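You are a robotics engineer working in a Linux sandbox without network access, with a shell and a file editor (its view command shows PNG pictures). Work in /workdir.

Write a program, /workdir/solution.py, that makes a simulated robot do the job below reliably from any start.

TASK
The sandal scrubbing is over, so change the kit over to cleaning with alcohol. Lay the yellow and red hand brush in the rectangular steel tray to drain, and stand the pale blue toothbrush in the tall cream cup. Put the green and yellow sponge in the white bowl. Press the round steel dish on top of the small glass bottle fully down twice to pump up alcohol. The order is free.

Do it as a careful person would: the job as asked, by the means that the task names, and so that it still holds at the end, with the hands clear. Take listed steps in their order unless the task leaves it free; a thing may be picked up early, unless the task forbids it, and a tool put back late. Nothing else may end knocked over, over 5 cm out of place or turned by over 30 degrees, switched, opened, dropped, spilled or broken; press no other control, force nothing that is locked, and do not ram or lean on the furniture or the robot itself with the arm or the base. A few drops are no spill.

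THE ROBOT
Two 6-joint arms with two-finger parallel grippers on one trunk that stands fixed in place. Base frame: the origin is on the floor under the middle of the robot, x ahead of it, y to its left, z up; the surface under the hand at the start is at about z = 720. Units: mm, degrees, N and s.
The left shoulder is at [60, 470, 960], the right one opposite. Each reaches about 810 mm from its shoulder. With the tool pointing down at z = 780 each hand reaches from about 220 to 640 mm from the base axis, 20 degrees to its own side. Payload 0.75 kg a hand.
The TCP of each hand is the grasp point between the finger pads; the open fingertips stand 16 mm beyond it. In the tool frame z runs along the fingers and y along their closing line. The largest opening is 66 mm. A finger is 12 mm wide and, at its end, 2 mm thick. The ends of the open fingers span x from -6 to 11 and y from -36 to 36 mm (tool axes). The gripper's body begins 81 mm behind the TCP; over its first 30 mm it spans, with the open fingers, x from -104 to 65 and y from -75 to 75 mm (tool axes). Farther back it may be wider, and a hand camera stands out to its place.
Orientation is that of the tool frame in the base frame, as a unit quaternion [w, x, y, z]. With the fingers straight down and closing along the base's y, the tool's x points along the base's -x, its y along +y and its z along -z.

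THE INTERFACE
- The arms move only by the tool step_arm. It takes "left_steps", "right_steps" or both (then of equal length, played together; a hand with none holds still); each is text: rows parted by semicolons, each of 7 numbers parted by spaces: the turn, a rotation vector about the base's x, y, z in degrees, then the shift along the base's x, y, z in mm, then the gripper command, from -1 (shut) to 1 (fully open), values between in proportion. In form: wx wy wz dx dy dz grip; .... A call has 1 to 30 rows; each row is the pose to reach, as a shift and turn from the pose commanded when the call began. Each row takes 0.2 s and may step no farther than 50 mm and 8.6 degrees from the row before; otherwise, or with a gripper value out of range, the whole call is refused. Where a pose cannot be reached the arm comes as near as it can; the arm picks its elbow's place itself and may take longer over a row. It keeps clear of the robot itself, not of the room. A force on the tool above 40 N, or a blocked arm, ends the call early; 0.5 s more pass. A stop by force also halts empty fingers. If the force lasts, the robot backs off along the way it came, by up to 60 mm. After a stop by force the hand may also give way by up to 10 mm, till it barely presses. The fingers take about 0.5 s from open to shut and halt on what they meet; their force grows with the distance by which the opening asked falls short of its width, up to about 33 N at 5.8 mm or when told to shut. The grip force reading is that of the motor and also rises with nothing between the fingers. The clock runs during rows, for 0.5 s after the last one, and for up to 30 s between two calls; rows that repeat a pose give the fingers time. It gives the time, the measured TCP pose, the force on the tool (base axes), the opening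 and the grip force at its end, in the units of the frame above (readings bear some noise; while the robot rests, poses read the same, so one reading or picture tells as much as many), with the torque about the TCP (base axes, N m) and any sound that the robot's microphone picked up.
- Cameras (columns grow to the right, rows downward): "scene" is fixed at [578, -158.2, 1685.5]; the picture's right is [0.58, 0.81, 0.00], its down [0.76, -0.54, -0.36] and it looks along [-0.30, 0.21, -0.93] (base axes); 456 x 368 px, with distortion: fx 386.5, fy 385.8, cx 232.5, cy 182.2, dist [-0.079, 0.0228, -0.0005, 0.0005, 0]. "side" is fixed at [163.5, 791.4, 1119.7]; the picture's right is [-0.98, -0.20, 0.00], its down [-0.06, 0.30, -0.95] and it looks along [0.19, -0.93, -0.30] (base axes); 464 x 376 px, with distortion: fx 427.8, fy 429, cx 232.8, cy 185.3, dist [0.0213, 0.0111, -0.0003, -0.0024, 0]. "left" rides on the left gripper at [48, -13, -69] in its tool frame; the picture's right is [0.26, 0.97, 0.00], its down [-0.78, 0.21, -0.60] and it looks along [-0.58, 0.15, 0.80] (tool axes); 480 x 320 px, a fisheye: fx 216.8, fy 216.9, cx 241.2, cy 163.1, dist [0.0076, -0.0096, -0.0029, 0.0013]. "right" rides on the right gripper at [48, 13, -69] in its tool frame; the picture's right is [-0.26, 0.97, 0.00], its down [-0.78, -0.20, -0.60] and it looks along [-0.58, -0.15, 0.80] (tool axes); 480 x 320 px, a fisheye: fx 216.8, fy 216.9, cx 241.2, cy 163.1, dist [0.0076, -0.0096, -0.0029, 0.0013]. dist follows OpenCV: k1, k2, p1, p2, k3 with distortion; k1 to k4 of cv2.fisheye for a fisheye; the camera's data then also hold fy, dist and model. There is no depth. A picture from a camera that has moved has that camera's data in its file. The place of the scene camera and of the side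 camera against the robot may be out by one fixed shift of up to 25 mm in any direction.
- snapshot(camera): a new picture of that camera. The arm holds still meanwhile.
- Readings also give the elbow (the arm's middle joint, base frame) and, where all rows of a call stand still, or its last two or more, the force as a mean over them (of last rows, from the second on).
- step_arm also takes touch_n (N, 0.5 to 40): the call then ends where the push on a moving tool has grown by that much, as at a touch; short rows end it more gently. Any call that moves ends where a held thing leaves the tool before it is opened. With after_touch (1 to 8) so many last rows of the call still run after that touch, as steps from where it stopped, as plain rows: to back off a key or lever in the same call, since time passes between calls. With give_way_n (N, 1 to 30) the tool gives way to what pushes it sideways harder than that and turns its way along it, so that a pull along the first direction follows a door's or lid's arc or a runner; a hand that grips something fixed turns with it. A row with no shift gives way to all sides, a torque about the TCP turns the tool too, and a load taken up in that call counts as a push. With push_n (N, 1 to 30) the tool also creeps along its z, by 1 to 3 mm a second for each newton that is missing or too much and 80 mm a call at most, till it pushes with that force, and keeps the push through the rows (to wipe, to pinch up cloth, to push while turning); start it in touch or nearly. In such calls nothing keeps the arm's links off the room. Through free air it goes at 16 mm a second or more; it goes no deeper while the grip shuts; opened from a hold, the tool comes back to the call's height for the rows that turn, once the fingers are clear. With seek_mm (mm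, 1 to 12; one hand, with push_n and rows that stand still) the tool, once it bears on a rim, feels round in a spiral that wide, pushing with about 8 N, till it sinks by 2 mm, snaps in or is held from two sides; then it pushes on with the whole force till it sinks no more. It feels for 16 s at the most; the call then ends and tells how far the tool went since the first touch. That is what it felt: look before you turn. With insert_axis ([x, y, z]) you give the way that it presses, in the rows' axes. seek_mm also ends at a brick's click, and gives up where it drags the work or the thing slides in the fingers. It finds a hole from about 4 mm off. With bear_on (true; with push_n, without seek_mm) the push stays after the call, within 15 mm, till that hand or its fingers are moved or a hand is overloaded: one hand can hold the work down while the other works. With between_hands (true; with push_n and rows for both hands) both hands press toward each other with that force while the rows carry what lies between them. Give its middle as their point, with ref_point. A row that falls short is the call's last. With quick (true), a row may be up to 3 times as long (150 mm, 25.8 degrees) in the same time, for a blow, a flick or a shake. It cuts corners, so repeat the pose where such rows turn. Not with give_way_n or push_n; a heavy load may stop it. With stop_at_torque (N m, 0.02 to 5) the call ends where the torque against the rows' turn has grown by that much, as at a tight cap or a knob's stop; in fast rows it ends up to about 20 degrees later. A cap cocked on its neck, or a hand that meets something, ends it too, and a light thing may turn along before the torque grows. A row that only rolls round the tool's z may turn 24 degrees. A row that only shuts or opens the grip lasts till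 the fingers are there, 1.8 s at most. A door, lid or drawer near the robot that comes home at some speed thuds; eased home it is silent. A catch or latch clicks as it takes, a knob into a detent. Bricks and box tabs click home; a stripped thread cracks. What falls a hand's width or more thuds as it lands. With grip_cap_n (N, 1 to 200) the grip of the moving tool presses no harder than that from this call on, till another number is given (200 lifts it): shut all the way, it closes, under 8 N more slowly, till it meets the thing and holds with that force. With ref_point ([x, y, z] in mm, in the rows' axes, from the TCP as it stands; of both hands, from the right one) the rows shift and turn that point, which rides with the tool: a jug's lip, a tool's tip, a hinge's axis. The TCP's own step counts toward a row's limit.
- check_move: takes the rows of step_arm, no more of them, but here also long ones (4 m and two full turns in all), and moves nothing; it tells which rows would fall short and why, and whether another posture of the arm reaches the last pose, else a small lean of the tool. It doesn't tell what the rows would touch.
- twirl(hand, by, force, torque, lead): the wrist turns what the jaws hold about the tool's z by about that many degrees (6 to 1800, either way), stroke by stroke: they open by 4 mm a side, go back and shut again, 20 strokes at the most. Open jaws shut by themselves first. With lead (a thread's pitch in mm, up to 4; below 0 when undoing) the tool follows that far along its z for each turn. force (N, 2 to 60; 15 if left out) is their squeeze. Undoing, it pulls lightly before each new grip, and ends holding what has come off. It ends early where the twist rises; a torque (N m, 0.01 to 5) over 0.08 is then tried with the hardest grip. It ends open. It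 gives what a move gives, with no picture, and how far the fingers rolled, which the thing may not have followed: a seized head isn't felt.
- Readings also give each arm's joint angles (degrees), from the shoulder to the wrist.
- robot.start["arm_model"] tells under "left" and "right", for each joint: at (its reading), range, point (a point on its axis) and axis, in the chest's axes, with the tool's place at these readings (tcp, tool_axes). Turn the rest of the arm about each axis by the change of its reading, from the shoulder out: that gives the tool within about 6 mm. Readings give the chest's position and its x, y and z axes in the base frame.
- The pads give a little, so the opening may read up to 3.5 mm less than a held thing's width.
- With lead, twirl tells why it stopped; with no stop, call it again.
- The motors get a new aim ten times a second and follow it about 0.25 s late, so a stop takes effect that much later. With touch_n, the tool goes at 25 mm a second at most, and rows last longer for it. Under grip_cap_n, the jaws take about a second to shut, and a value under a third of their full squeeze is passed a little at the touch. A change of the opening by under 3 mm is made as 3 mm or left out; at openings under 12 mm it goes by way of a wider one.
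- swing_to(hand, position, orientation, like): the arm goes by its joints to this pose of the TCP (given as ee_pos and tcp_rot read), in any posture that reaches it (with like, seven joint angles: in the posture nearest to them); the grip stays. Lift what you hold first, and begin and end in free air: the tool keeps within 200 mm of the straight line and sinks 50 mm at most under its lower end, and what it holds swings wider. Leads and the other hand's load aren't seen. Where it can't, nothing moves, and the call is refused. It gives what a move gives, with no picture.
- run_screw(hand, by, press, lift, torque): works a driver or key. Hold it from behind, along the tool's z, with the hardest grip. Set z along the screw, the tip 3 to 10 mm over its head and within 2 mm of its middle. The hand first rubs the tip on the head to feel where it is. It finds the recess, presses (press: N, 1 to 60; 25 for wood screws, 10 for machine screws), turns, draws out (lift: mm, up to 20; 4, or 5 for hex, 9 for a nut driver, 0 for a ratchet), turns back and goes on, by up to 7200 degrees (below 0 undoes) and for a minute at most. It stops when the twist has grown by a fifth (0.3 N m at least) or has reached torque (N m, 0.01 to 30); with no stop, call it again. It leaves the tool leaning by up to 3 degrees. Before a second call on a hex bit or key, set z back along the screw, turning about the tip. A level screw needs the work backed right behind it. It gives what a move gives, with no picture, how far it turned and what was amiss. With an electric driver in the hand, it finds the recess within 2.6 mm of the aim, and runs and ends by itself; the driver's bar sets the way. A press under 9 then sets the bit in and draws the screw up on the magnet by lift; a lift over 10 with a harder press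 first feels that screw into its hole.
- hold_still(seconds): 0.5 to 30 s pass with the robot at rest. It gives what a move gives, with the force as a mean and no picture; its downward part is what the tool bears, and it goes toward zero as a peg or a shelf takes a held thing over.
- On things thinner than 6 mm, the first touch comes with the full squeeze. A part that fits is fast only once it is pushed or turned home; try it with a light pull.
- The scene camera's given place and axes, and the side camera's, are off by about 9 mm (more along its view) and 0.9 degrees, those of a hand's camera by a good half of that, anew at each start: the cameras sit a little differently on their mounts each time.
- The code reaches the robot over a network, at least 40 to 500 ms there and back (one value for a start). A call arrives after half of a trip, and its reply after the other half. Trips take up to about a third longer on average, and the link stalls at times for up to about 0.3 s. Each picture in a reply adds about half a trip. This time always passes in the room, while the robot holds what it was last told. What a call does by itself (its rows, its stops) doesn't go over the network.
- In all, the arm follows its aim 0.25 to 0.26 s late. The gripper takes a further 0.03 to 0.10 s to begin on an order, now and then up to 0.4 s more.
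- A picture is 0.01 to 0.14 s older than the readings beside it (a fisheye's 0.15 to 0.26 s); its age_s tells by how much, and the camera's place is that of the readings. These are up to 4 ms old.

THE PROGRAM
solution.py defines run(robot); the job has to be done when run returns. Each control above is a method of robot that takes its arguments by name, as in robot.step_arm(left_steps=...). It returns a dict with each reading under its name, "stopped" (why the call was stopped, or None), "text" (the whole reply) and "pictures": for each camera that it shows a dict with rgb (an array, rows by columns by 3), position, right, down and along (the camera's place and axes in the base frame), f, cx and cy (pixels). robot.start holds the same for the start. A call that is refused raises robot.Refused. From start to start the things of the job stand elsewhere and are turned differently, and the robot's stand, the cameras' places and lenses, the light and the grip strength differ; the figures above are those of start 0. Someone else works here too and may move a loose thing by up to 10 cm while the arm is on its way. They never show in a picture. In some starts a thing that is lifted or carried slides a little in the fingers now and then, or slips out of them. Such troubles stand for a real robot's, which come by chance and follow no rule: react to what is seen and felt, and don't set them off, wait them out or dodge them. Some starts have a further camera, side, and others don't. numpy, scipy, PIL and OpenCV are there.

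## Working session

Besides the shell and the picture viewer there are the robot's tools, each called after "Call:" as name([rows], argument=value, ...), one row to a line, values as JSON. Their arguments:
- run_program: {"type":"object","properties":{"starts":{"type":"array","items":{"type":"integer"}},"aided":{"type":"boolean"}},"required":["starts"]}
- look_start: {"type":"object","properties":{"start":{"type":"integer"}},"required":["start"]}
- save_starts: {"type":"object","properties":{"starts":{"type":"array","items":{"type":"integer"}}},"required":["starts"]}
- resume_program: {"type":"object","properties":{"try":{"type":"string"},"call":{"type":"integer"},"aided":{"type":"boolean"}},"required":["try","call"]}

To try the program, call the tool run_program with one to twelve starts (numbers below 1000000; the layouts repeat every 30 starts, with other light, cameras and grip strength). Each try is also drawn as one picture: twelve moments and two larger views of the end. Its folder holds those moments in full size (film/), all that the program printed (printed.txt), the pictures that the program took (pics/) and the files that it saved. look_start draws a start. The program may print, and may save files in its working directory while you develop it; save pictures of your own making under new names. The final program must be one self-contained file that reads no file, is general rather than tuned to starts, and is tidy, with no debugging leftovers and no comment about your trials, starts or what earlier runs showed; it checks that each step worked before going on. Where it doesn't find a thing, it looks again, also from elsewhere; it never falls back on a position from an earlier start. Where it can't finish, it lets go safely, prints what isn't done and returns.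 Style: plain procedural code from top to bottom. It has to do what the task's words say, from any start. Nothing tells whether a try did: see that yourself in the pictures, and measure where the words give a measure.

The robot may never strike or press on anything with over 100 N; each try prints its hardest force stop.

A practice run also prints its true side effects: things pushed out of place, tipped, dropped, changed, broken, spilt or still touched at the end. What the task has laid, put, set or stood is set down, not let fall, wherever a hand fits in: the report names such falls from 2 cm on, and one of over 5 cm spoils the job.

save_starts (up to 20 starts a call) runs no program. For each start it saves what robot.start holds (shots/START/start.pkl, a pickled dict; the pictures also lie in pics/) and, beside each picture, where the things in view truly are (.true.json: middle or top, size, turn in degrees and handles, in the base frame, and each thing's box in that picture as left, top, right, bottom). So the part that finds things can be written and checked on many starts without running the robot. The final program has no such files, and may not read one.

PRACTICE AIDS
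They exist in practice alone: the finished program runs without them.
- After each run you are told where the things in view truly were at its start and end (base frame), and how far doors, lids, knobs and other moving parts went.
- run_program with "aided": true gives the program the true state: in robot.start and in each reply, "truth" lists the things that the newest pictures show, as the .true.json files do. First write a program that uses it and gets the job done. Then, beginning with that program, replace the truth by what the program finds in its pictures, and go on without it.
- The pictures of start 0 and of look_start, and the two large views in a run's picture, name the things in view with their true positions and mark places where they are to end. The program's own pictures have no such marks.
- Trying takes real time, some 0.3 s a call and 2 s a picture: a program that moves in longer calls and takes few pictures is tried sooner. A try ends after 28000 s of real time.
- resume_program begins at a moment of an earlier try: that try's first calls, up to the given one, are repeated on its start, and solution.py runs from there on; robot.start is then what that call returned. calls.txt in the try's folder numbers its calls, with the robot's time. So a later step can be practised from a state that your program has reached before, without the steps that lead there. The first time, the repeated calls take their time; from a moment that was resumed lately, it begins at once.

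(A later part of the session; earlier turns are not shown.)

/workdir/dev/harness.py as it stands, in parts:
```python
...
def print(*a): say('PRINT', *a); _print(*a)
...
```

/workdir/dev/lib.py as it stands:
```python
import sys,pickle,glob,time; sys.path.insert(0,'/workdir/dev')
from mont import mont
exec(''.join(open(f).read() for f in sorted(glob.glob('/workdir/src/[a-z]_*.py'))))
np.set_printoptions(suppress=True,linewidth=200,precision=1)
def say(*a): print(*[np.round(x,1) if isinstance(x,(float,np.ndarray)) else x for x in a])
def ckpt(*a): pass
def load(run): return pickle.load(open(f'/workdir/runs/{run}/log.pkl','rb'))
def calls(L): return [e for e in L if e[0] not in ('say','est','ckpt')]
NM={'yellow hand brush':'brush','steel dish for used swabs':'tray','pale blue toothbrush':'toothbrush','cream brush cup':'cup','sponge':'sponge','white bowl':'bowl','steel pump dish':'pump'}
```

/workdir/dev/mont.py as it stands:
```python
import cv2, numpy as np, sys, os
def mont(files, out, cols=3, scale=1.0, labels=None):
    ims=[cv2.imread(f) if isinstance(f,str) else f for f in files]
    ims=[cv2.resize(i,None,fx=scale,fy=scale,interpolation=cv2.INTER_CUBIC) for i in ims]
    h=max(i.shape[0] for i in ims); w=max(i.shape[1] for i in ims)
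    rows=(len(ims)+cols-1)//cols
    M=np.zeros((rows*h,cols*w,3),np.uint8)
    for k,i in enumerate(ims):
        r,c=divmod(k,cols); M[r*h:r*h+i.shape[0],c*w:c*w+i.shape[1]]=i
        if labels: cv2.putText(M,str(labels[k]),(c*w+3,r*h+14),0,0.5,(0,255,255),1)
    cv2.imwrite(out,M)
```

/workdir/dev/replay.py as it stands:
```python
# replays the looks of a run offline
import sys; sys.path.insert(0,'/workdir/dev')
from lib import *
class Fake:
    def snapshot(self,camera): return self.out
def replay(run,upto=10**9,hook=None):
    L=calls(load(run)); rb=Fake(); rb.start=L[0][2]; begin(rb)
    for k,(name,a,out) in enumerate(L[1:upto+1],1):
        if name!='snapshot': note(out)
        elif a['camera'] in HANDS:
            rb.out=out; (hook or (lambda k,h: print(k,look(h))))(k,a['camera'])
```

```bash
cd /workdir && cat src/d_motion.py; cat dev/harness.py; cat dev/build.sh
```

```text
# ---------------------------------------------------------------- moving the soft arms

GIVE = np.array([0.3, 0.38, 0.2, 0.7, 0.38, 2.0])  # degrees that each joint yields per N m


def levers(hand, q):
    """For each joint, the tool's shift in metres and its turn for one radian."""
    place, axes = forward(hand, q)
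    moved = [forward(hand, q + change) for change in np.eye(6) * 0.01]
    return np.array([np.r_[(p - place) / 1000 / np.radians(0.01), rotvec(a @ axes.T) / 0.01] for p, a in moved])


def force(hand):
    reading = state["reading"]
    return np.array(reading.get(hand + "_mean force", reading[hand + "_ft_force"]), float)


def torques(hand):
    """What the motors give beyond the arm's weight."""
    q = joints(hand)
    lever = forward(hand, q)[1][:, 2] * HAND_LENGTH / 1000
    return -levers(hand, q) @ np.r_[force(hand), state["reading"][hand + "_moment"] - np.cross(lever, force(hand))]


def friction(q, change):
    """The torques that it takes to move the joints on by this change."""
    reach = UPPER_ARM * np.sin(np.radians(q[1] + ARM_BEND)) + FOREARM * np.sin(np.radians(q[1] + q[2]))
    shoulder = 0.3 + 0.0034 * reach if change[1] > 0 else 0.35 + 0.007 * reach
    elbow = (1.7 if change[2] > 0 else 2.1) * np.sin(np.radians(q[1] + q[2]))
    return np.array([0.35, shoulder, elbow, 0.09, 0.33, 0.04]) * np.clip(change / 0.08, -1, 1)


def grips(hand, name):
    """Whether the fingers' opening and force tell that they hold this thing."""
    return WIDTHS[name][0] < width(hand) < WIDTHS[name][1] and state["reading"][hand + "_grasp_force"] > 1.5


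def command(hand, aims, last=None):
    """Sends joint aims as rows of poses, starting from the last aim or the one that the motors' torques show."""
    last = joints(hand) + GIVE * torques(hand) if last is None else last
    poses = [forward(hand, last)]
    for aim in aims:
        place, axes = forward(hand, aim)
        count = int(max(np.linalg.norm(place - poses[-1][0]) / 44, np.linalg.norm(rotvec(axes @ poses[-1][1].T)) / 7.5,
                        np.abs(aim - last).max() / 10))
        poses += [forward(hand, q) for q in np.linspace(last, aim, count + 2)[1:]]
        last = aim
    grip = state["opening"][hand] / 33 - 1
    for first in range(0, len(poses) - 1, 30):
        (origin, frame), *part = poses[first:first + 31]
        rows = [[*rotvec(axes @ frame.T), *(place - origin), grip] for place, axes in part]
        text = ";".join(" ".join(f"{number:.3f}" for number in row) for row in rows)
        note(state["robot"].step_arm(**{hand + "_steps": text}))
        name = state["held"][hand]
        if name and not grips(hand, name):
            state["held"][hand] = None
            lose(name, tool_pose(hand)[0])
            raise Trouble(f"the {name} slipped out of the fingers")
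        if state["reading"]["stopped"]:
            return False
    return True


def follow(hand, path):
    """Takes the joints along a list of readings, allowing for their friction; then eases off."""
    path = np.clip(path, *LIMITS.T)
    drag = [GIVE * friction(q, q - before) for q, before in zip(path, [joints(hand), *path])]
    aims = [q + lead for q, lead in zip(path, drag)]
    return command(hand, aims + [aims[-1]] + [path[-1] + 0.6 * drag[-1]] * 2)


def trace(hand, poses, step):
    """Moves the tool straight from pose to pose, by at most this many millimetres a row."""
    path = []
    for (start, frame), (place, axes) in zip([tool_pose(hand), *poses], poses):
        turn = rotvec(axes @ frame.T)
        count = 1 + int(max(np.linalg.norm(place - start) / step, np.linalg.norm(turn) / min(step, 6)))
        path += [joints_for(hand, start + (place - start) * t, rot(turn * t) @ frame)
                 for t in np.arange(1, count + 1) / count]
    return follow(hand, path)


def line(hand, place, axes, step=25.0):
    return trace(hand, [(place, axes)], step)


def settle(hand, place, axes, tolerance=1.5, step=25.0):
    """Moves straight to a pose and corrects till the readings agree, or till that helps no more.

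    The shoulder sticks on tiny moves, so the other joints make those, or else the tool takes a run-up."""
    before = np.inf
    for number in range(5):
        shift, turn = place - tool_pose(hand)[0], rotvec(axes @ tool_pose(hand)[1].T)
        off, askew = np.linalg.norm(shift), np.linalg.norm(turn)
        if (off < tolerance and askew < 2 + tolerance) or (number > 2 and off > before - 0.3):
            break
        before = off
        change = joints_for(hand, place, axes) - joints(hand)
        if abs(change[1]) < (1.0 if number else 0.55) and np.abs(change).max() < 5:
            weights = np.array([1, 1, 1, 0.07, 0.07, 0.07])
            others = (levers(hand, joints(hand)) * weights * np.array([[1], [0], [1], [1], [1], [1]])).T
            change = np.linalg.lstsq(others, np.r_[np.degrees(shift / 1000), turn] * weights, rcond=None)[0]
            follow(hand, [joints(hand) + change])
        elif number and off < 10:
            trace(hand, [(place + 15 * UP, axes), (place, axes)], 8)
        else:
            line(hand, place, axes, step)


def set_opening(hand, opening, rows=6):
    """Opens or shuts the fingers where the tool stands."""
    if opening != state["opening"][hand]:
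        state["opening"][hand] = float(opening)
        command(hand, [joints(hand) + 0.5 * GIVE * torques(hand)] * rows)


# ---------------------------------------------------------------- keeping clear

def box(low, high, step=13.0):
    """Points on the faces of a box."""
    ticks = [np.linspace(a, b, 2 + int((b - a) / step)) for a, b in zip(low, high)]
    points = np.stack(np.meshgrid(*ticks), -1).reshape(-1, 3)
    return points[((points == low) | (points == high)).any(1)]


BODY = np.vstack([box((-25, -75, -105), (30, 75, -81)), box((30, -25, -90), (66, 25, -67)),
                  box((-110, -25, -135), (-30, 25, -92))])
FINGER = np.vstack([np.linspace(a, b, 8) for a, b in zip(*[
    [[x, y, z] for z, x0, x1, y0, y1 in cuts for x in (x0, (x0 + x1) / 2, x1) for y in (y0, y1)]
    for cuts in (FINGER_CUTS[:-1], FINGER_CUTS[1:])])])
PLATFORM = (200.0, 835.0)  # front edge and top of the robot's own stand


def hand_points(opening):
    finger = FINGER + [0, opening / 2, 0]
    return np.vstack([BODY, finger, finger * [1, -1, 1]])


def distance_to(name, points):
    """How far points lie outside the room that a thing takes up; of an empty vessel only the wall counts."""
    length, breadth, radius, height = BULK[name]
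    origin, frame = state["placed"].get(name) or frame_of(name)
    filled = CONTENT.get(name) in state["placed"]
    points = (points - origin) @ frame
    corner = np.abs(points[:, :2]) - [length - radius, breadth - radius]
    beside = np.linalg.norm(corner.clip(0), axis=1) + corner.max(1).clip(max=0) - radius
    above = points[:, 2] - height - (95 if name == "cup" and filled else 0)
    if name in CONTENT and not filled:
        beside = np.maximum(beside, -beside - 2 + 0.15 * above.clip(max=0))
    return np.hypot(beside.clip(0), above.clip(0)) + np.maximum(beside, above).clip(max=0)


def clearance(points, ignored):
    """The least distance of these points from the robot's stand and from the things, but for the ignored ones."""
    gaps = [np.maximum(points[:, 0] - PLATFORM[0], points[:, 2] - PLATFORM[1])]
    gaps += [distance_to(name, points) for name in {*state["known"], *state["placed"]} - set(ignored)]
    return float(np.min(gaps))


def carried_points(hand):
    """Points on the hand and on what it holds, in the tool's frame."""
    points = hand_points(max(width(hand), state["opening"][hand]))
    if state["held"][hand]:
        points = np.vstack([points, bulk_points(state["held"][hand], invert(state["grasp"][hand]))])
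    return points


def raised(points, place, axes):
    """The place at or above this one at which all these points of the tool pass over everything."""
    height = 215 if "toothbrush" in state["placed"] else 125
    return np.r_[place[:2], max(place[2], TABLE + height - (points @ axes[2]).min())]


def rise(hand):
    """Lifts the tool straight up till it is clear of everything."""
    for _ in range(3):
        place, axes = tool_pose(hand)
        top = raised(carried_points(hand), place, axes)
        if top[2] < place[2] + 10 or line(hand, top, axes):
            return


def travel(hand, place, axes, tolerance=3.0):
    """Takes the tool to a pose by way of a safe height, the wrist turning the way its joints allow."""
    for _ in range(3):
        start, frame = tool_pose(hand)
        if np.linalg.norm((place - start)[:2]) < 30 and np.linalg.norm(rotvec(axes @ frame.T)) < 15:
            settle(hand, place, axes, tolerance)
            return
        rise(hand)
        points = carried_points(hand)
        start, top = tool_pose(hand)[0], raised(points, place, axes)
        first, last = joints(hand), joints_for(hand, top, axes)
        count = 1 + int(max(np.linalg.norm(top - start) / 32, np.abs(last - first).max() / 6.5))
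        error, path = state["mean"][SLOT[hand]], []
        for t in np.arange(1, count) / count:
            middle, turned = forward(hand, first + (last - first) * t + error[:6])
            middle[2] = start[2] + (top[2] - start[2]) * t
            path.append(joints_for(hand, raised(points, middle, turned), turned))
        if follow(hand, path + [last]):
            settle(hand, top, axes, max(tolerance, 5.0))
    raise Trouble(f"the {hand} arm was stopped on its way")


def park(hand):
    place = np.array([300.0, -420 * SIDE[hand], 1020.0])
    if np.linalg.norm(tool_pose(hand)[0] - place) > 40:
        travel(hand, place, DOWN, 25.0)


def strain(hand, place, axes, points, ignored=()):
    """How ill a pose suits a hand: by its joints' limits, there and at a safe height, and by what is near."""
    angles = np.array([joints_for(hand, at, axes) for at in (place, raised(points, place, axes))])
    room = min((angles - LIMITS[:, 0]).min(), (LIMITS[:, 1] - angles).min())
    if room < 0:
        return np.inf
    points = place + points @ axes.T
    gap = min(clearance(points, ignored), points[:len(BODY), 2].min() - TABLE - 15)
    return (0.05 * max(15 - room, 0) ** 2 + 0.03 * max(58 - angles[:, 2].min(), 0) ** 2
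            + 0.2 * max(18 - gap, 0) ** 2 + 4 * max(3 - gap, 0) ** 2)


# ---- development only
import pickle, traceback, time
np.set_printoptions(suppress=True, linewidth=200, precision=1)
LOG = []
class Proxy:
    def __init__(self, robot): self.r = robot; self.start = robot.start; self.Refused = robot.Refused; LOG.append(('start', {}, robot.start))
    def __getattr__(self, name):
        def call(**k):
            out = getattr(self.r, name)(**k); LOG.append((name, k, out))
            if out.get('stopped'): say('STOPPED', out['stopped'])
            for l in out.get('text', '').split('\n'):
                if 'sound' in l or 'hear' in l: say('SOUND', l)
            return out
        return call
def ncalls(): return sum(e[0] not in ('start', 'say', 'est', 'ckpt') for e in LOG)
def say(*a):
    t = f'[{ncalls()}] ' + ' '.join(str(np.round(x, 1)) if isinstance(x, (float, np.ndarray)) else str(x) for x in a); LOG.append(('say', t, None))
import copy
def saw(): return ''.join(n[:2] for n in sorted(LOG[-1][2].get('seen', '-'))) if LOG[-1][0] == 'est' else '?'
def ckpt(tag=''):
    LOG.append(("ckpt", ncalls(), copy.deepcopy({k: v for k, v in state.items() if k not in ("robot", "view")}))); say('CKPT', tag)
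def restore(robot, run, n):
    k = 0; state["opening"] = {}
    for e in pickle.load(open(f'/workdir/runs/{run}/log.pkl', 'rb')):
        if e[0] == 'ckpt': state.update(e[2])
        elif e[0] == 'est':
            if e[1] in HANDS: state.update({q: v for q, v in e[2].items() if q in ('mean', 'cov', 'known', 'held', 'grasp', 'placed')})
        elif e[0] not in ('start', 'say'):
            k += 1
            if k > n: break
            if e[0] == 'step_arm':
                note(e[2])
                for h in HANDS:
                    if h + '_steps' in e[1]: state['opening'][h] = 33 * (1 + float(e[1][h + '_steps'].split()[-1]))
    state['robot'] = robot; ckpt()
def truth(name, *cams):
    for c in cams or ('scene',):
        for t in state['robot'].snapshot(camera=c).get('truth', []):
            if name in t['name']: return {q: t[q] for q in t if q in ('centre', 'yaw', 'tilt', 'top_z', 'corners')}
_look = look
def look(hand, *a):
    known = set(state['known']); before = {n: where(n) for n in known}
    out = _look(hand, *a)
    LOG.append(('est', hand, dict(mean=state['mean'].copy(), cov=state['cov'].copy(), placed=dict(state['placed']), target=a and a[0], cam=camera_pose(hand), tool=tool_pose(hand), seen=out, known=set(state['known']), held=dict(state['held']), grasp=dict(state['grasp']))))
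    if known - state['known']: say('LOST', known - state['known'])
    for n in known & state['known']:
        d = where(n) - before[n]
        if np.linalg.norm(d[:2]) > 12: say('JUMP', n, d)
    return out
_follow = follow
def follow(hand, path, *a, **k):
    q, t = joints(hand), torques(hand); out = _follow(hand, path, *a, **k)
    LOG.append(('est', 'follow', dict(hand=hand, q=q, t=t, path=np.array(path), q1=joints(hand), t1=torques(hand)))); return out
_run = run
_print = print
def print(*a): say('PRINT', *a); _print(*a)
def run(robot):
    t = time.time()
    try: (experiment if 'experiment' in globals() else _run)(Proxy(robot))
    except BaseException: _print(traceback.format_exc()[-900:]); say(traceback.format_exc())
    finally:
        say('real time', round(time.time() - t)); pickle.dump(LOG, open('log.pkl', 'wb'))
_let_go = let_go
def let_go(hand):
    out = _let_go(hand); state['robot'].snapshot(camera=hand); return out
#!/bin/bash
# usage: build.sh [experiment file] | build.sh final
cd /workdir
if [ "$1" = final ]; then cat src/[a-z]_*.py | grep -v -E '^\s*(say|ckpt)\(' > solution.py; else cat src/[a-z]_*.py dev/harness.py $1 > solution.py; fi
python3 -m py_compile solution.py && rm -rf __pycache__
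```

```bash
cd /workdir && cat dev/pm.py; python3 dev/pm.py 4 0.8 033_start63:100-139
```

```text
# pm.py cols scale run:a-b ... : montage over several runs
import sys,pickle,cv2,numpy as np; sys.path.insert(0,'/workdir/dev')
from mont import mont
ims=[]; lab=[]
for spec in sys.argv[3:]:
    run,rs=spec.split(':')
    L=[e for e in pickle.load(open(f'/workdir/runs/{run}/log.pkl','rb')) if e[0] not in ('say','est','ckpt')]
    for a in rs.split(','):
        lo,hi=(a.split('-')+[a])[:2]
        for k in range(int(lo),min(int(hi)+1,len(L))):
            for c,p in L[k][2].get('pictures',{}).items():
                ims.append(cv2.resize((255*(p['rgb'][...,::-1]/255.)**.7).astype(np.uint8),(480,320)) if c not in('left','right') else (255*(p['rgb'][...,::-1]/255.)**.7).astype(np.uint8)); lab.append(f'{run[9:]}/{k}')
mont(ims,'/workdir/view/a.png',int(sys.argv[1]),float(sys.argv[2]),lab)
```

View /workdir/view/a.png

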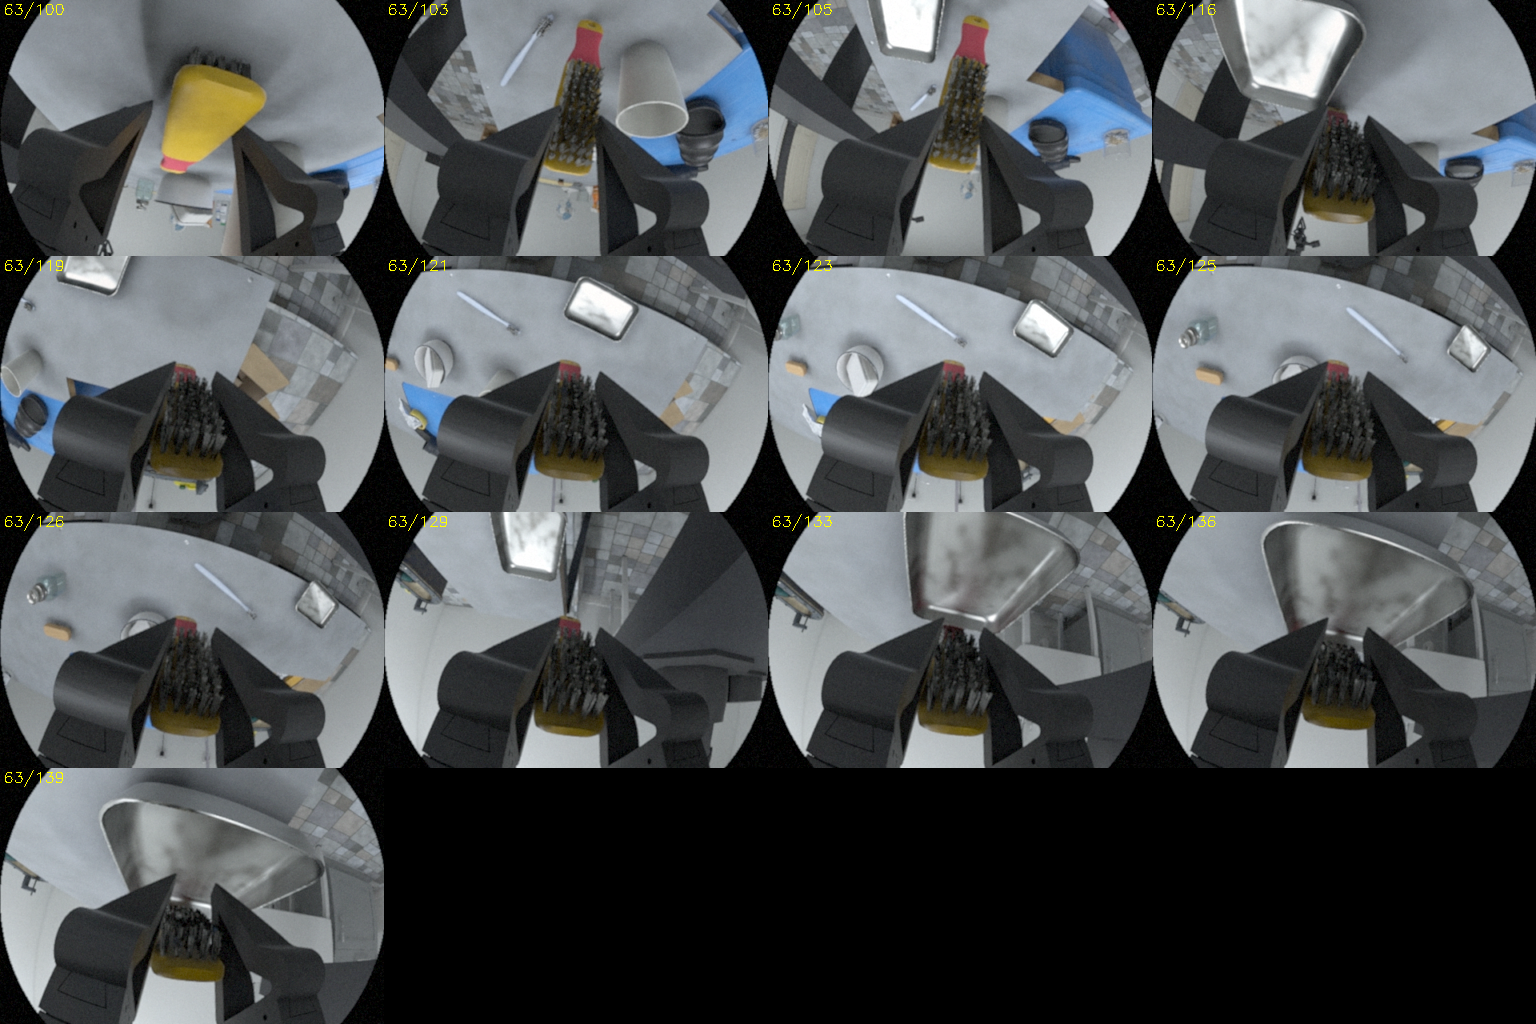

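```bash
cd /workdir && cat dev/tr.py; cat > dev/piv.py <<'EOF'
import sys,pickle,glob,numpy as np,re
np.set_printoptions(suppress=True,precision=1,linewidth=200)
key={'brush':'hand brush','toothbrush':'tooth','sponge':'sponge'}
name=sys.argv[1]
for run in sorted(sum([glob.glob(a) for a in sys.argv[2:]],[])):
    try: L=pickle.load(open(run+'/log.pkl','rb'))
    except Exception as e: continue
    plan=None; ws=[]; out=[]; held=False; last=None; k=0
    for e in L:
        if e[0]=='say':
            if ' plan '+name in e[1]: plan=e[1]; ws=[]; out=[]
            elif ' plan ' in e[1] or 'CKPT' in e[1]:
                if plan: print(run[5:],plan,ws,out); plan=None
            elif ' width ' in e[1] and plan: ws.append(' '.join(e[1].split()[2:]))
        elif e[0]=='est' and e[1] in('left','right'):
            if plan and name in e[2]['held'].values() and last:
                for t in last:
                    if (name=='brush' and 'brush' in t['name'] and 'tooth' not in t['name']) or (name!='brush' and key[name] in t['name']): out.append(t.get('tilt'))
        elif e[0]=='snapshot': last=e[2].get('truth')
EOF
python3 dev/piv.py brush 'runs/02[0-9]*' 'runs/03*' | cut -c1-200
```

```text
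# tr.py run name from to: truth of a thing over the calls, beside the tool's readings
import sys; sys.path.insert(0,'/workdir/dev')
from lib import *
L=calls(load(sys.argv[1])); names=sys.argv[2].split(',')
for k in range(int(sys.argv[3]),min(int(sys.argv[4])+1,len(L))):
    n,a,o=L[k]
    if n=='step_arm':
        h='left' if 'left_steps' in a else 'right'; last=o
        if len(sys.argv)>5: print(k,h,'rows',a[h+'_steps'].count(';')+1,'t',o['time'],o[h+'_ee_pos'],o[h+'_width'],o[h+'_grasp_force'],o['stopped'] or '')
    else:
        for t in o.get('truth',[]):
            if NM.get(t['name']) in names: print(k,NM[t['name']],{q:t[q] for q in t if q in('centre','yaw','tilt','foot_top_z','top_z','now')})
020_start18 [183] plan brush left 59.7 [12.   0.  10.8] [ -6.  -10.    0.5] [] []
020_start18 [296] plan brush left 20.7 [25.  0.  8.] [ 15.7   0.  179.3] ['30.4 31.0'] []
020_start19 [91] plan brush left 9.3 [25.   0.   9.1] [ 0. 20.  0.] ['30.4 30.0', '30.4 29.6'] [1, 0, 0, 6, 0, 0, 5, 0, 0, 5, 0, 4, 0]
020_start31 [95] plan brush left 0.0 [12.  0.  7.] [0. 0. 0.] ['28.9 27.2', '28.9 26.8'] [0, 0, 0, 3, 0, 0, 3, 0, 0, 4, 0, 0, 3, 0, 0]
020_start32 [88] plan brush left 1.4 [12.  0.  8.] [ 15.7   0.  179.3] ['29.8 27.6', '29.8 28.1'] [0, 0, 0, 4, 0, 0, 4, 0, 0, 4, 0, 0, 2, 0, 0]
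020_start33 [84] plan brush left 13.3 [25.  0. 10.] [ 0. 30.  0.] ['30.2 22.2', '30.2 21.9'] [0, 0, 0, 5, 0, 0, 4, 0, 0, 4, 0, 0, 2, 0, 0]
020_start34 [99] plan brush left 0.0 [12.  0.  7.] [0. 0. 0.] ['29.0 31.0', '29.0 31.3'] [4, 0, 0, 7, 0, 0, 5, 0, 0, 5, 0, 0, 4, 0, 0]
020_start35 [86] plan brush left 0.0 [12.  0.  7.] [0. 0. 0.] ['29.3 20.7', '29.3 21.1'] [1, 0, 0, 4, 0, 0, 4, 0, 0, 3, 0, 0, 2, 0, 0]
020_start36 [78] plan brush left 0.0 [12.  0.  7.] [  0.   0. 180.] ['29.6 33.0', '29.6 33.1'] [0, 0, 0, 5, 0, 0, 2, 0, 0, 3, 0, 0, 2, 0, 0]
020_start37 [90] plan brush left 1.1 [12.  0.  8.] [-15.7  -0.  179.3] ['29.5 31.0', '29.5 31.2'] [0, 0, 0, 1, 0, 0, 2, 0, 0, 3, 0, 0, 1, 0, 0]
020_start40 [79] plan brush left 50.9 [25.   0.  13.4] [12. 10.  1.] ['30.1 32.3', '30.1 31.8'] [1, 0, 0, 4, 0, 0, 2, 0, 0, 2, 0, 0, 2, 0, 0]
024_start18 [18] plan brush left 0.3 [12.  0.  7.] [0. 0. 0.] [] []
024_start18 [76] plan brush left 0.3 [12.  0.  7.] [0. 0. 0.] [] []
024_start18 [135] plan brush left 0.3 [12.  0.  7.] [0. 0. 0.] [] []
024_start18 [192] plan brush left 0.2 [12.  0.  7.] [0. 0. 0.] [] []
024_start18 [252] plan brush left 0.2 [12.  0.  7.] [0. 0. 0.] [] []
024_start18 [314] plan brush left 0.2 [12.  0.  7.] [0. 0. 0.] [] []
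024_start18 [360] plan brush left 0.2 [12.  0.  7.] [0. 0. 0.] [] []
024_start18 [404] plan brush left 0.2 [12.  0.  7.] [0. 0. 0.] [] []
024_start48 [18] plan brush left 0.3 [12.  0.  7.] [0. 0. 0.] [] []
024_start48 [78] plan brush left 0.3 [12.  0.  7.] [0. 0. 0.] [] []
024_start48 [137] plan brush left 0.3 [12.  0.  7.] [0. 0. 0.] [] []
024_start48 [196] plan brush left 0.3 [12.  0.  7.] [0. 0. 0.] [] []
024_start48 [256] plan brush left 0.2 [12.  0.  7.] [0. 0. 0.] [] []
024_start48 [315] plan brush left 0.2 [12.  0.  7.] [0. 0. 0.] [] []
024_start48 [375] plan brush left 0.2 [12.  0.  7.] [0. 0. 0.] [] []
024_start48 [435] plan brush left 0.2 [12.  0.  7.] [0. 0. 0.] [] []
028_start38 [163] plan brush left 6.7 [12.   0.   5.1] [-31.3  -0.  177.3] ['21.9 32.5', '21.6 32.2'] [89, 0, 0, 89, 0, 0, 90, 0, 0, 89, 0, 0, 89, 0, 0]
028_start39 [135] plan brush left 1.0 [12.  0.  3.] [0. 0. 0.] ['28.0 24.0', '28.0 24.2'] [0, 0, 0, 7, 0, 0, 7, 0, 0, 7, 0, 0, 7, 0, 0]
028_start45 [187] plan brush left 18.5 [12.   0.   5.1] [ 0. 20.  0.] ['29.5 32.8', '29.7 33.1'] [152, 0, 0, 152, 0, 0, 152, 0, 0, 152, 0, 0, 152, 0, 0]
028_start46 [174] plan brush left 15.8 [12.  0.  6.] [  0. -30.   0.] ['22.3 32.4', '22.3 32.4'] [87, 0, 0, 92, 0, 0, 90, 0, 0, 90, 0, 0, 88, 0, 0]
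028_start47 [198] plan brush left 0.1 [12.  0.  3.] [0. 0. 0.] [] []
028_start47 [277] plan brush left 0.1 [12.  0.  3.] [0. 0. 0.] ['22.6 32.9', '22.6 33.1'] [83, 0, 0, 83, 0, 0, 83, 0, 0, 84, 0, 0, 86, 0, 0]
028_start49 [131] plan brush left 0.2 [12.  0.  3.] [  0.   0. 180.] ['28.4 33.0', '28.4 33.2'] [0, 0, 0, 6, 0, 0, 8, 0, 0, 7, 0, 0, 6, 0, 0]
029_start60 [86] plan brush left 0.1 [12.  0.  3.] [  0.   0. 180.] ['28.1 33.1', '28.1 32.7'] [0, 0, 0, 7, 0, 0, 7, 0, 0, 7, 0, 0, 6, 0, 0]
029_start61 [85] plan brush left 0.1 [12.  0.  3.] [0. 0. 0.] ['28.2 24.1', '28.2 24.2'] [0, 0, 0, 8, 0, 0, 8, 0, 0, 7, 0, 0, 6, 0, 0]
029_start62 [86] plan brush left 2.7 [12.  0.  4.] [ 15.7   0.  179.3] ['28.3 26.8', '28.3 27.1'] [0, 0, 0, 7, 0, 0, 7, 0, 0, 7, 0, 0, 7, 0, 0]
029_start64 [86] plan brush left 0.1 [12.  0.  3.] [  0.   0. 180.] ['27.3 33.3', '27.3 32.8'] [0, 0, 0, 7, 0, 0, 9, 0, 0, 8, 0, 7, 0]
029_start65 [83] plan brush left 0.1 [12.  0.  3.] [  0.   0. 180.] ['27.5 32.8', '27.5 33.2'] [0, 0, 0, 8, 0, 0, 8, 0, 0, 7, 0, 0, 7, 0, 0]
029_start66 [81] plan brush left 0.6 [12.  0.  3.] [  0.   0. 180.] ['27.9 30.3', '27.9 31.0'] [0, 0, 0, 8, 0, 0, 6, 0, 0, 5, 0, 0, 6, 0, 0]
029_start67 [88] plan brush left 1.0 [12.  0.  4.] [-15.7  -0.  179.3] ['28.6 28.1', '28.6 27.7'] [0, 0, 0, 6, 0, 0, 8, 0, 0, 7, 0, 0, 6, 0, 0]
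029_start68 [85] plan brush left 0.1 [12.  0.  3.] [0. 0. 0.] ['28.3 22.1', '28.3 21.7'] [1, 0, 0, 7, 0, 0, 7, 0, 0, 7, 0, 0, 7, 0, 0]
029_start70 [90] plan brush left 50.9 [25.   0.   9.4] [ -15.5   18.6 -177.3] ['29.8 33.3', '29.8 32.5'] [0, 0, 0, 10, 0, 0, 9, 0, 0, 9, 0, 0, 7, 0, 0]
029_start71 [83] plan brush left 0.1 [12.  0.  3.] [0. 0. 0.] ['27.8 32.6', '27.8 32.7'] [0, 0, 0, 5, 0, 0, 8, 0, 0, 8, 0, 0, 5, 0, 0]
033_start18 [81] plan brush left 0.6 [12.   0.   1.5] [0. 0. 0.] ['27.9 30.7', '27.9 31.2'] [0, 0, 0, 8, 0, 0, 8, 0, 0, 8, 0, 0, 7, 0, 0]
033_start33 [89] plan brush left 14.1 [25.   0.   4.5] [ 46.6   0.  173.9] ['29.5 21.8', '29.5 21.9'] [2, 0, 0, 8, 0, 0, 7, 0, 0, 7, 0, 0, 5, 0, 0, 33, 0, 0, 33, 0, 0, 6, 0, 0, 5, 0, 0, 6, 0, 0, 5, 0,
033_start43 [87] plan brush left 0.1 [12.   0.   1.5] [0. 0. 0.] ['27.7 32.9', '27.7 33.3'] [0, 0, 0, 8, 0, 0, 7, 0, 0, 7, 0, 0, 7, 0, 0]
033_start63 [87] plan brush left 14.4 [25.   0.   4.5] [ 46.6   0.  173.9] ['29.2 30.1', '23.9 27.2'] [93, 0, 0, 88, 0, 0, 39, 0, 0, 77, 0, 0, 79, 0, 0, 78, 0, 0, 78, 0, 0, 78, 0, 0, 41, 0, 0, 40, 0, 
033_start65 [87] plan brush left 0.1 [12.   0.   1.5] [  0.   0. 180.] ['27.2 32.8', '27.2 33.2'] [0, 0, 0, 8, 0, 0, 6, 0, 0, 7, 0, 0, 6, 0, 0]
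033_start69 [85] plan brush left 1.1 [12.   0.   1.5] [0. 0. 0.] ['27.9 28.8', '27.9 29.0'] [1, 0, 0, 7, 0, 0, 6, 0, 0, 7, 0, 0, 6, 0, 0]
033_start72 [82] plan brush left 0.1 [12.   0.   1.5] [  0.   0. 180.] ['27.4 33.2', '27.4 32.6'] [0, 0, 0, 8, 0, 0, 9, 0, 9, 0, 7, 0]
033_start73 [87] plan brush left 0.1 [12.   0.   1.5] [0. 0. 0.] ['27.6 33.4', '27.6 33.6'] [0, 0, 0, 7, 0, 0, 6, 0, 0, 7, 0, 0, 6, 0, 0]
033_start74 [87] plan brush left 0.2 [12.   0.   1.5] [0. 0. 0.] ['27.6 20.9', '27.6 20.9'] [0, 0, 0, 8, 0, 0, 8, 0, 0, 7, 0, 0, 5, 0, 0]
033_start75 [94] plan brush left 1.0 [12.   0.   2.5] [-15.7  -0.  179.3] ['28.1 24.0', '28.1 23.9'] [0, 0, 0, 7, 0, 0, 8, 0, 0, 7, 0, 0, 6, 0, 0]
033_start76 [80] plan brush left 2.2 [12.   0.   1.5] [  0.   0. 180.] ['27.8 26.0', '27.8 25.7'] [1, 0, 0, 8, 0, 0, 8, 0, 0, 8, 0, 0, 7, 0, 0]
033_start79 [88] plan brush left 13.7 [12.   0.   5.3] [ 6.  10.   0.5] ['28.2 29.3', '28.2 29.2'] [0, 0, 0, 8, 0, 0, 7, 0, 0, 6, 0, 0, 7, 0, 0]
```

```bash
cd /workdir && cat dev/lib.py | head -60; cat dev/dbg.py; cat > dev/piv.py <<'EOF'
import sys,pickle,glob,numpy as np,re
sys.path.insert(0,'/workdir/dev')
from lib import NM
np.set_printoptions(suppress=True,precision=0,linewidth=250)
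name=sys.argv[1]; H={'brush':12,'toothbrush':7,'sponge':16}
for run in sorted(sum([glob.glob(a) for a in sys.argv[2:]],[])):
    try: L=pickle.load(open(run+'/log.pkl','rb'))
    except Exception as e: continue
    out=[]; last=None; k=0
    for e in L:
        if e[0]=='est' and e[1] in('left','right'):
            h=e[1]
            if e[2]['held'][h]==name and last:
                for t in last:
                    if NM.get(t['name'])==name:
                        p,a=e[2]['tool']; g=e[2]['grasp'][h]
                        fa=a@g[1].T; fo=p-fa@g[0]
                        d=(np.array(t['centre'])-fo)@fa-[0,0,H[name]]
                        out.append(f"{k}:{d[0]:.0f},{d[1]:.0f},{d[2]:.0f}/{t['tilt']-np.degrees(np.arccos(fa[2,2])):.0f}")
        elif e[0]=='snapshot': last=e[2].get('truth')
        if e[0] not in ('say','est','ckpt','start'): k+=1
    if out: print(run[5:],' '.join(out[:7]))
EOF
python3 dev/piv.py toothbrush 'runs/01[5-9]*' 'runs/02[09]*' 'runs/033*' | cut -c1-200
```

```text
import sys,pickle,glob,time; sys.path.insert(0,'/workdir/dev')
from mont import mont
exec(''.join(open(f).read() for f in sorted(glob.glob('/workdir/src/[a-z]_*.py'))))
np.set_printoptions(suppress=True,linewidth=200,precision=1)
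def say(*a): print(*[np.round(x,1) if isinstance(x,(float,np.ndarray)) else x for x in a])
def ckpt(*a): pass
def load(run): return pickle.load(open(f'/workdir/runs/{run}/log.pkl','rb'))
def calls(L): return [e for e in L if e[0] not in ('say','est','ckpt')]
NM={'yellow hand brush':'brush','steel dish for used swabs':'tray','pale blue toothbrush':'toothbrush','cream brush cup':'cup','sponge':'sponge','white bowl':'bowl','steel pump dish':'pump'}
import sys; sys.path.insert(0,'/workdir/dev')
from replay import *
import copy
def states(run):
    """yields (call, hand, est after) with the state set as just before that look"""
    LL=load(run); rb=Fake(); rb.start=LL[0][2]; begin(rb); k=0
    for i,e in enumerate(LL):
        if e[0] in('start','say','ckpt'): continue
        if e[0]=='est':
            if e[1] in HANDS:
                for q in ('held','grasp','placed'):
                    if q in e[2]: state[q]=copy.deepcopy(e[2][q])
                yield k,e[1],e[2],rb.out
                state.update({q:copy.deepcopy(v) for q,v in e[2].items() if q in('mean','cov','known')})
            continue
        k+=1
        if e[0]=='snapshot':
            rb.out=e[2]
            h=e[1]['camera']
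            if h in HANDS and len(state['outlines'][h])<4 and width(h)>64: calibrate_mount(h,e[2]['pictures'][h])
        else: note(e[2])
def draw(view,name,free,found):
    im=(255*(view['picture']['rgb'][...,::-1]/255.)**.7).astype(np.uint8); im[free==0]//=2
    im=cv2.resize(im,None,fx=3,fy=3,interpolation=cv2.INTER_CUBIC)
    if found:
        px,nm,shown,seen,fits=found[1]
        for p,a,b,c in zip(px,shown,seen,fits):
            if b: cv2.circle(im,tuple((p*3+1).astype(int).tolist()),2,(0,255,0) if c else (0,0,255),-1)
    return im
015_start10 141:-0,-4,-5/1 143:-4,0,-0/0 145:-5,1,1/0 147:-4,-0,0/0 151:-4,0,0/-0 154:-9,-1,-6/-0 156:-8,-2,-5/-0
015_start12 175:5,-3,-1/-0 177:-1,-4,3/0 179:0,-5,1/0 183:1,-5,2/-0 186:0,-5,2/-0 189:-1,-5,-1/0 191:-1,-3,-1/-0
015_start13 158:-4,1,0/-0 162:1,-5,1/-0 166:1,-4,1/0 168:2,-4,2/0 174:2,-4,1/-0 177:-4,2,-1/0 179:-4,3,-2/1
015_start8 137:2,-1,-5/6 141:3,2,-7/0 143:2,2,-7/1 146:3,2,-7/1 149:4,2,-7/-0
015_start9 158:-2,-1,-2/-1 160:0,-2,2/0 162:0,-1,2/-0 166:2,-1,2/0 170:0,-1,2/-0 173:-1,-2,-2/-0 175:-1,-1,-2/0
016_start14 136:-0,-3,-3/-2 139:-1,0,-6/-2 141:1,-2,-6/-2 144:1,-1,-5/-2 148:1,-1,-6/-2
016_start15 140:0,-1,-0/1 142:1,0,-0/-0 144:-1,0,0/0 147:1,1,0/-0 152:0,0,1/-1
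016_start16 150:6,-5,0/-0 152:3,-6,-5/-0 154:4,-8,-7/0 157:5,-7,-7/-0 161:4,-6,-7/0
016_start17 143:-4,1,0/-0 145:0,-1,4/-1 147:-0,-1,3/-1 150:-0,-1,3/-1 153:0,-1,4/-1
016_start18 202:3,3,-0/-1 205:-2,0,3/1 207:-3,1,3/1 210:-0,0,2/2 216:-1,1,3/1
016_start30 157:1,-5,-2/-0 159:-1,5,-1/-0 161:-2,5,1/0 164:-1,5,0/-0 168:-1,5,1/-0
016_start41 141:2,-4,-1/-0 143:1,-4,-3/-0 145:-0,-5,-4/-1 149:1,-5,-3/-0 153:2,-4,-5/-0
020_start18 206:3,3,-1/-0 209:-2,2,1/0 211:-1,2,1/-0 213:-1,2,2/0 218:-1,2,2/0
020_start19 144:5,2,-2/-2 146:-1,1,-7/-0 148:1,1,-7/-0 151:1,2,-6/-1 155:1,2,-8/-1
020_start31 147:4,3,-1/-1 149:3,-4,-4/0 154:3,-4,-5/0 156:4,-4,-5/-0 161:3,-5,-4/1
020_start32 161:0,2,-1/-0 163:1,-1,-2/0 166:1,-0,-1/0 168:0,0,-1/-0 170:1,0,-2/-0
020_start33 173:0,3,-7/-1 175:-1,4,-3/-0 177:-3,4,-3/-0 180:-1,4,-4/0 184:-1,5,-4/-0
020_start34 151:3,-5,1/0 153:2,1,2/-1 155:1,1,2/0 159:2,1,3/0 162:1,1,3/-0
020_start35 144:-0,-3,-1/-1 146:-0,-2,2/-1 149:0,-2,2/-1 153:1,-3,1/-0 156:0,-2,1/-1
020_start36 129:1,1,-2/-0 132:1,2,-2/-1 134:-0,2,-2/-1 137:1,2,-2/-1 141:1,2,-2/-1
020_start37 140:0,-3,-1/-0 142:1,-3,-0/-1 144:1,-4,-1/-1 147:2,-3,-1/-1 149:2,-2,-2/-1
020_start40 130:1,-4,-1/-1 132:-3,0,4/-1 135:-3,0,4/-0 137:-2,1,3/-0 143:-2,1,4/-0
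029_start60 142:1,-4,-2/-0 144:0,5,-1/-0 147:-1,6,0/-1 150:1,5,-0/-0 154:0,5,1/-0
029_start61 140:5,3,-0/0 142:2,-5,-4/0 144:3,-5,-5/-0 147:3,-5,-5/0 151:3,-5,-5/-0
029_start62 140:-0,3,-2/-1 142:2,0,-2/0 144:1,1,-1/-0 147:1,1,-1/-1 150:2,2,-3/0
029_start64 146:5,-3,-1/-1 149:3,-1,1/0 151:2,-1,3/-0 153:2,-2,2/-0 157:2,-1,2/0
029_start65 148:-3,-2,-7/6 150:-3,-2,-7/-1 152:-4,-2,-5/-1 155:-2,-1,-7/-1 159:-2,-1,-7/-1
029_start66 132:0,2,-1/-0 135:1,1,-2/-1 139:-0,2,-2/-1 142:1,3,-2/-0 146:1,2,-1/-1
029_start67 142:-1,-4,-1/-2 144:-1,-3,-0/-2 146:-0,-3,-0/-1 149:1,-2,-1/-1 153:1,-3,-1/-1
029_start68 142:1,-1,-1/-1 144:2,2,-1/1 148:3,2,-0/1 151:3,2,1/1 154:2,2,-0/1
029_start70 150:-2,-3,-1/-0 152:-3,0,2/-1 154:-4,1,3/-1 157:-3,1,3/-1 162:-2,1,3/-1
029_start71 137:2,-4,-2/-1 140:2,-3,-3/-1 143:1,-6,-3/-1 146:2,-5,-4/-1 149:3,-5,-4/-1
033_start18 133:2,4,-1/3 136:-2,2,1/0 138:-2,2,2/1 141:0,2,1/1 144:-1,2,2/1
033_start33 160:0,6,-2/-1 162:-1,4,1/-1 164:-2,4,2/-1 166:-1,5,2/-1 170:-1,5,2/-0
033_start43 139:-3,1,-0/0 141:1,5,1/0 144:2,4,1/1 146:2,4,1/1 150:2,5,0/0
033_start63 164:3,5,-2/-1 166:-2,5,1/0 168:-2,6,0/0 171:-1,6,1/-0 176:-1,6,1/-0
033_start65 140:3,-2,-3/-1 143:1,1,-3/-2 145:1,1,-2/-2 148:2,1,-1/-2 152:1,2,-2/-1
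033_start69 142:-2,1,-1/-1 144:0,2,-1/-1 146:0,2,0/-1 150:1,1,0/-1 155:1,1,1/-0
033_start72 140:5,-2,-1/0 143:-2,-4,1/-1 145:-3,-5,1/-1 148:-2,-4,0/-1 153:-2,-5,0/-0
033_start73 142:-2,2,-0/-0 144:1,5,-0/-0 147:1,5,-0/0 150:2,5,1/-1 153:1,5,1/-0
033_start74 169:-0,-6,-2/93 171:-4,-3,-6/25 176:-4,-4,-5/22 178:-4,-4,-4/22 183:-3,-4,-3/21
033_start75 149:1,-1,1/1 152:2,-0,1/-0 155:1,-1,1/-1 157:1,-1,2/-0 161:0,-1,2/-0
033_start76 134:6,-6,1/-0 138:2,10,-3/-0 140:2,8,-4/-0 143:2,8,-4/-1 147:2,8,-4/-1 150:11,-6,2/-0 152:8,-4,0/0
033_start79 137:4,1,-2/-2 139:-1,-1,-7/-1 142:-1,-1,-7/-1 145:1,-1,-7/-2 149:2,-1,-8/-1
```

```bash
cd /workdir && python3 dev/piv.py brush 'runs/01[0-9]*' 'runs/02[09]*' 'runs/03*' | cut -c1-130; echo; python3 dev/piv.py sponge 'runs/02[09]*' 'runs/033*' | cut -c1-130
```

```text
014_start5 113:1,-3,-1/-1 115:0,-4,-0/1 119:2,-3,1/1 122:2,-3,1/1 126:2,-3,1/-0
014_start6 108:-0,-1,-1/-0 112:-2,1,-2/-0 115:-2,-0,0/-1 118:-2,0,0/-0 124:-2,0,0/-1
014_start7 117:3,2,-0/-0 119:0,3,1/-0 122:1,3,1/-0 125:1,2,2/-0 128:1,3,2/-2
015_start10 102:-3,5,1/-1 104:-7,-4,-0/4 107:-6,-3,1/5 110:-6,-3,2/5 113:-6,-3,1/5
015_start11 104:3,-3,-1/-1 107:-6,4,-0/-0 110:-4,5,1/1 113:-5,5,1/1 118:-6,5,-0/-1
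015_start12 114:-1,-4,1/3 116:0,-6,0/1 120:-0,-5,2/2 123:-1,-4,3/1 125:-1,-5,2/-0
015_start13 121:-3,2,1/-1 123:-3,-3,0/1 127:-3,-2,2/0 129:-3,-3,2/1 132:-3,-3,1/-0
015_start8 100:1,2,1/2 102:-0,0,1/0 106:0,1,3/1 108:0,2,3/1 111:0,1,3/1
015_start9 106:-1,3,-0/1 108:-2,2,-0/1 113:-1,2,1/0 115:-1,2,1/-0 121:-2,2,1/-1
016_start14 101:-2,-3,1/3 103:4,-3,1/2 106:3,-2,2/1 108:3,-2,2/2 112:4,-2,2/2
016_start15 103:0,1,1/3 106:1,-0,-1/0 109:0,-1,1/0 112:-0,-2,1/0 116:-1,-2,1/0
016_start16 110:6,-4,0/-1 113:-3,-8,-1/0 116:-4,-8,1/-0 120:-5,-8,0/-1 124:-4,-8,1/-2
016_start17 108:-3,-1,-1/-1 110:-4,-0,-1/1 114:-3,-1,1/1 116:-3,-1,0/1 121:-3,-0,-0/0
016_start18 164:-2,-4,-0/-1 166:0,4,-0/1 170:0,5,0/1 173:-1,4,1/1 177:-0,5,1/-1
016_start19 101:1,-10,1/-1 103:11,-1,1/-1 106:10,-0,2/-1 109:10,-1,2/0 114:9,-0,2/-1
016_start30 106:1,-5,1/1 109:-5,-5,1/0 113:-4,-5,1/-0 117:-4,-5,1/1 121:-4,-5,1/0
016_start41 106:4,-5,1/4 109:-6,3,1/3 113:-5,3,2/1 115:-5,3,2/1 118:-5,5,2/1
020_start18 139:2,-3,-1/178 141:2,3,-0/171 146:2,5,0/171 150:1,4,-3/168 154:2,4,-3/168 157:-0,0,-5/173 158:-0,0,-5/173
020_start19 107:1,-5,0/1 109:6,1,-0/1 113:6,1,2/3 117:6,0,1/2 122:6,1,1/2
020_start31 110:2,3,1/-0 112:3,-1,-0/1 116:3,-1,2/1 119:3,-0,2/1 123:3,-1,2/0
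020_start32 106:1,-1,-1/-1 109:1,-0,1/0 112:2,0,1/1 114:2,-0,1/1 118:2,-0,1/-1
020_start33 101:4,5,1/-1 104:2,8,0/1 108:2,7,1/1 111:2,7,2/1 115:2,8,1/-0
020_start34 114:-4,2,1/4 116:-2,-3,1/2 119:-2,-2,2/2 122:-2,-2,2/2 126:-3,-2,2/1
020_start35 104:0,-2,1/1 106:1,-3,0/1 110:1,-2,2/1 115:1,-1,2/1 119:1,-2,2/-0
020_start36 95:-0,-3,0/-1 98:-1,2,-3/0 102:-1,0,1/-1 105:-2,1,1/0 107:-2,0,-0/-1
020_start37 105:0,3,0/-1 107:-2,3,0/-1 110:-2,3,1/-1 113:-2,2,1/-0 116:-1,3,1/-2
020_start40 94:-1,4,-0/0 96:-5,-0,-1/-1 99:-5,1,0/-1 101:-5,0,1/-1 104:-6,1,0/-1
029_start60 102:-1,-4,-1/-0 104:-4,-3,-1/-0 107:-6,-4,-1/0 111:-6,-5,-1/0 115:-5,-5,-0/-1
029_start61 101:2,3,-0/-1 103:4,-2,-0/1 107:4,-2,1/1 111:4,-1,1/0 115:3,-1,1/-1
029_start62 103:2,-1,1/-0 106:-0,1,1/-0 111:0,0,2/0 114:0,1,2/0 116:1,1,2/0
029_start64 103:-0,-1,4/-1 105:0,1,2/0 109:1,2,3/1 114:1,1,3/1 117:1,2,3/-0
029_start65 101:-0,-2,-0/-1 103:1,-2,0/0 106:0,-1,2/1 108:1,-0,2/1 111:0,-0,1/0
029_start66 97:-1,-2,2/-1 100:-2,1,-1/-1 104:-3,1,1/-1 108:-3,0,2/-1 110:-3,0,1/-1
029_start67 103:2,3,-0/-0 105:-1,3,-1/0 109:-0,3,0/-0 113:-1,3,1/0 116:0,3,1/-1
029_start68 103:1,1,-1/1 105:0,0,-0/0 109:1,0,-0/0 112:-0,1,1/0 116:0,1,1/0
029_start70 110:-1,3,-1/-1 112:-5,-2,-1/2 115:-5,-3,1/2 118:-5,-3,1/3 122:-5,-2,1/1
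029_start71 99:3,-4,-0/-1 102:-6,4,-1/0 106:-5,5,-0/0 109:-5,5,0/1 113:-4,6,-0/-2
030_start67 50:43,2,-246/45 167:-5,0,-1/-1 169:3,5,-1/0 172:2,7,0/0 176:2,7,-0/0 180:2,7,0/-2
030_start69 110:0,3,-3/1 112:-1,1,-4/0 116:-2,2,-2/0 119:-2,1,-1/0 125:-2,2,-2/-3
030_start71 37:-7,68,-108/41
031_start71 37:23,41,-114/54 83:-2,-5,-1/-1 86:-3,6,-0/-0 89:-3,6,-1/-0 93:-4,7,0/-0 97:-3,6,0/-1
031_start72 61:-0,41,-128/142 133:-4,-1,0/-0 135:5,6,1/-1 139:4,6,2/-0 143:3,6,2/-0 147:3,5,2/-0
031_start73 110:-2,2,0/-0 113:4,2,0/0 117:3,2,2/0 119:3,2,2/0 123:3,2,2/-1
031_start74 115:3,3,-4/-1 119:10,-1,0/-1 123:8,-0,-0/-2 126:9,-0,-1/-2 130:8,0,-1/-2
031_start75 241:1,-2,1/-1 243:1,1,-1/0 246:1,1,1/-0 251:0,1,1/0 255:1,1,1/-1
031_start76 136:-3,-7,-4/17 138:-7,-7,-5/3 142:-5,-8,-4/3 145:-5,-8,-4/3 150:-5,-9,-2/-3
031_start77 63:-14,62,-105/43 163:-2,4,-0/-0 165:-3,-2,-0/-0 168:-3,-3,1/-0 170:-3,-3,1/0 175:-3,-2,1/0
031_start78 37:-14,-53,-109/49 110:-1,6,0/-0 112:-2,5,0/-0 116:-2,6,0/0 121:-2,6,1/-0 124:-2,5,0/-1
033_start18 96:-1,-4,-1/-0 100:-1,3,-1/1 103:-2,4,1/1 107:-2,3,1/1 111:-1,4,1/0
033_start33 106:3,3,0/1 108:3,4,-0/0 111:3,5,1/0 114:3,5,1/0 119:3,4,-0/-2 122:5,-2,-4/2 123:5,-2,-5/2
033_start43 103:-2,2,1/-1 105:-2,-2,-1/1 108:-2,-2,-1/0 110:-2,-2,1/0 114:-3,-2,1/1
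033_start63 103:21,5,-53/93 105:23,5,-56/80 116:-4,5,-11/33 119:-1,-3,-15/46 121:-3,-3,-14/48 123:-3,-3,-14/48 125:-5,-4,-13/48
033_start65 103:1,-1,0/-1 105:1,-1,-0/0 109:2,0,2/-0 112:1,0,1/0 116:2,0,1/-0
033_start69 104:-1,1,-2/0 106:-1,-0,-2/-0 110:-2,1,-1/-1 113:-1,1,-0/0 117:-2,2,-0/-1
033_start72 100:-0,-4,1/-1 103:1,4,-0/1 107:2,4,2/1 109:2,4,2/2 113:1,4,2/-0
033_start73 106:-3,2,1/-1 108:-5,-2,0/-0 112:-4,-2,1/0 115:-4,-2,2/0 119:-5,-3,1/-0
033_start74 104:-2,-4,-2/-1 106:4,-4,0/1 109:3,-2,0/1 112:4,-2,1/1 116:4,-2,-0/-1
033_start75 110:-2,2,1/-1 112:-2,-1,0/0 116:-3,-0,1/0 121:-3,0,1/0 125:-2,0,0/-2
033_start76 97:4,-4,-0/1 100:5,9,2/1 103:3,9,1/1 105:2,9,2/1 110:2,9,2/0
033_start79 104:0,-11,1/-1 106:9,-2,1/-1 109:9,-2,3/-0 112:8,-2,2/-0 114:8,-2,3/0
Traceback (most recent call last):
  File "/workdir/dev/piv.py", line 19, in <module>
    out.append(f"{k}:{d[0]:.0f},{d[1]:.0f},{d[2]:.0f}/{t['tilt']-np.degrees(np.arccos(fa[2,2])):.0f}")
                                                       ~^^^^^^^^
KeyError: 'tilt'
```

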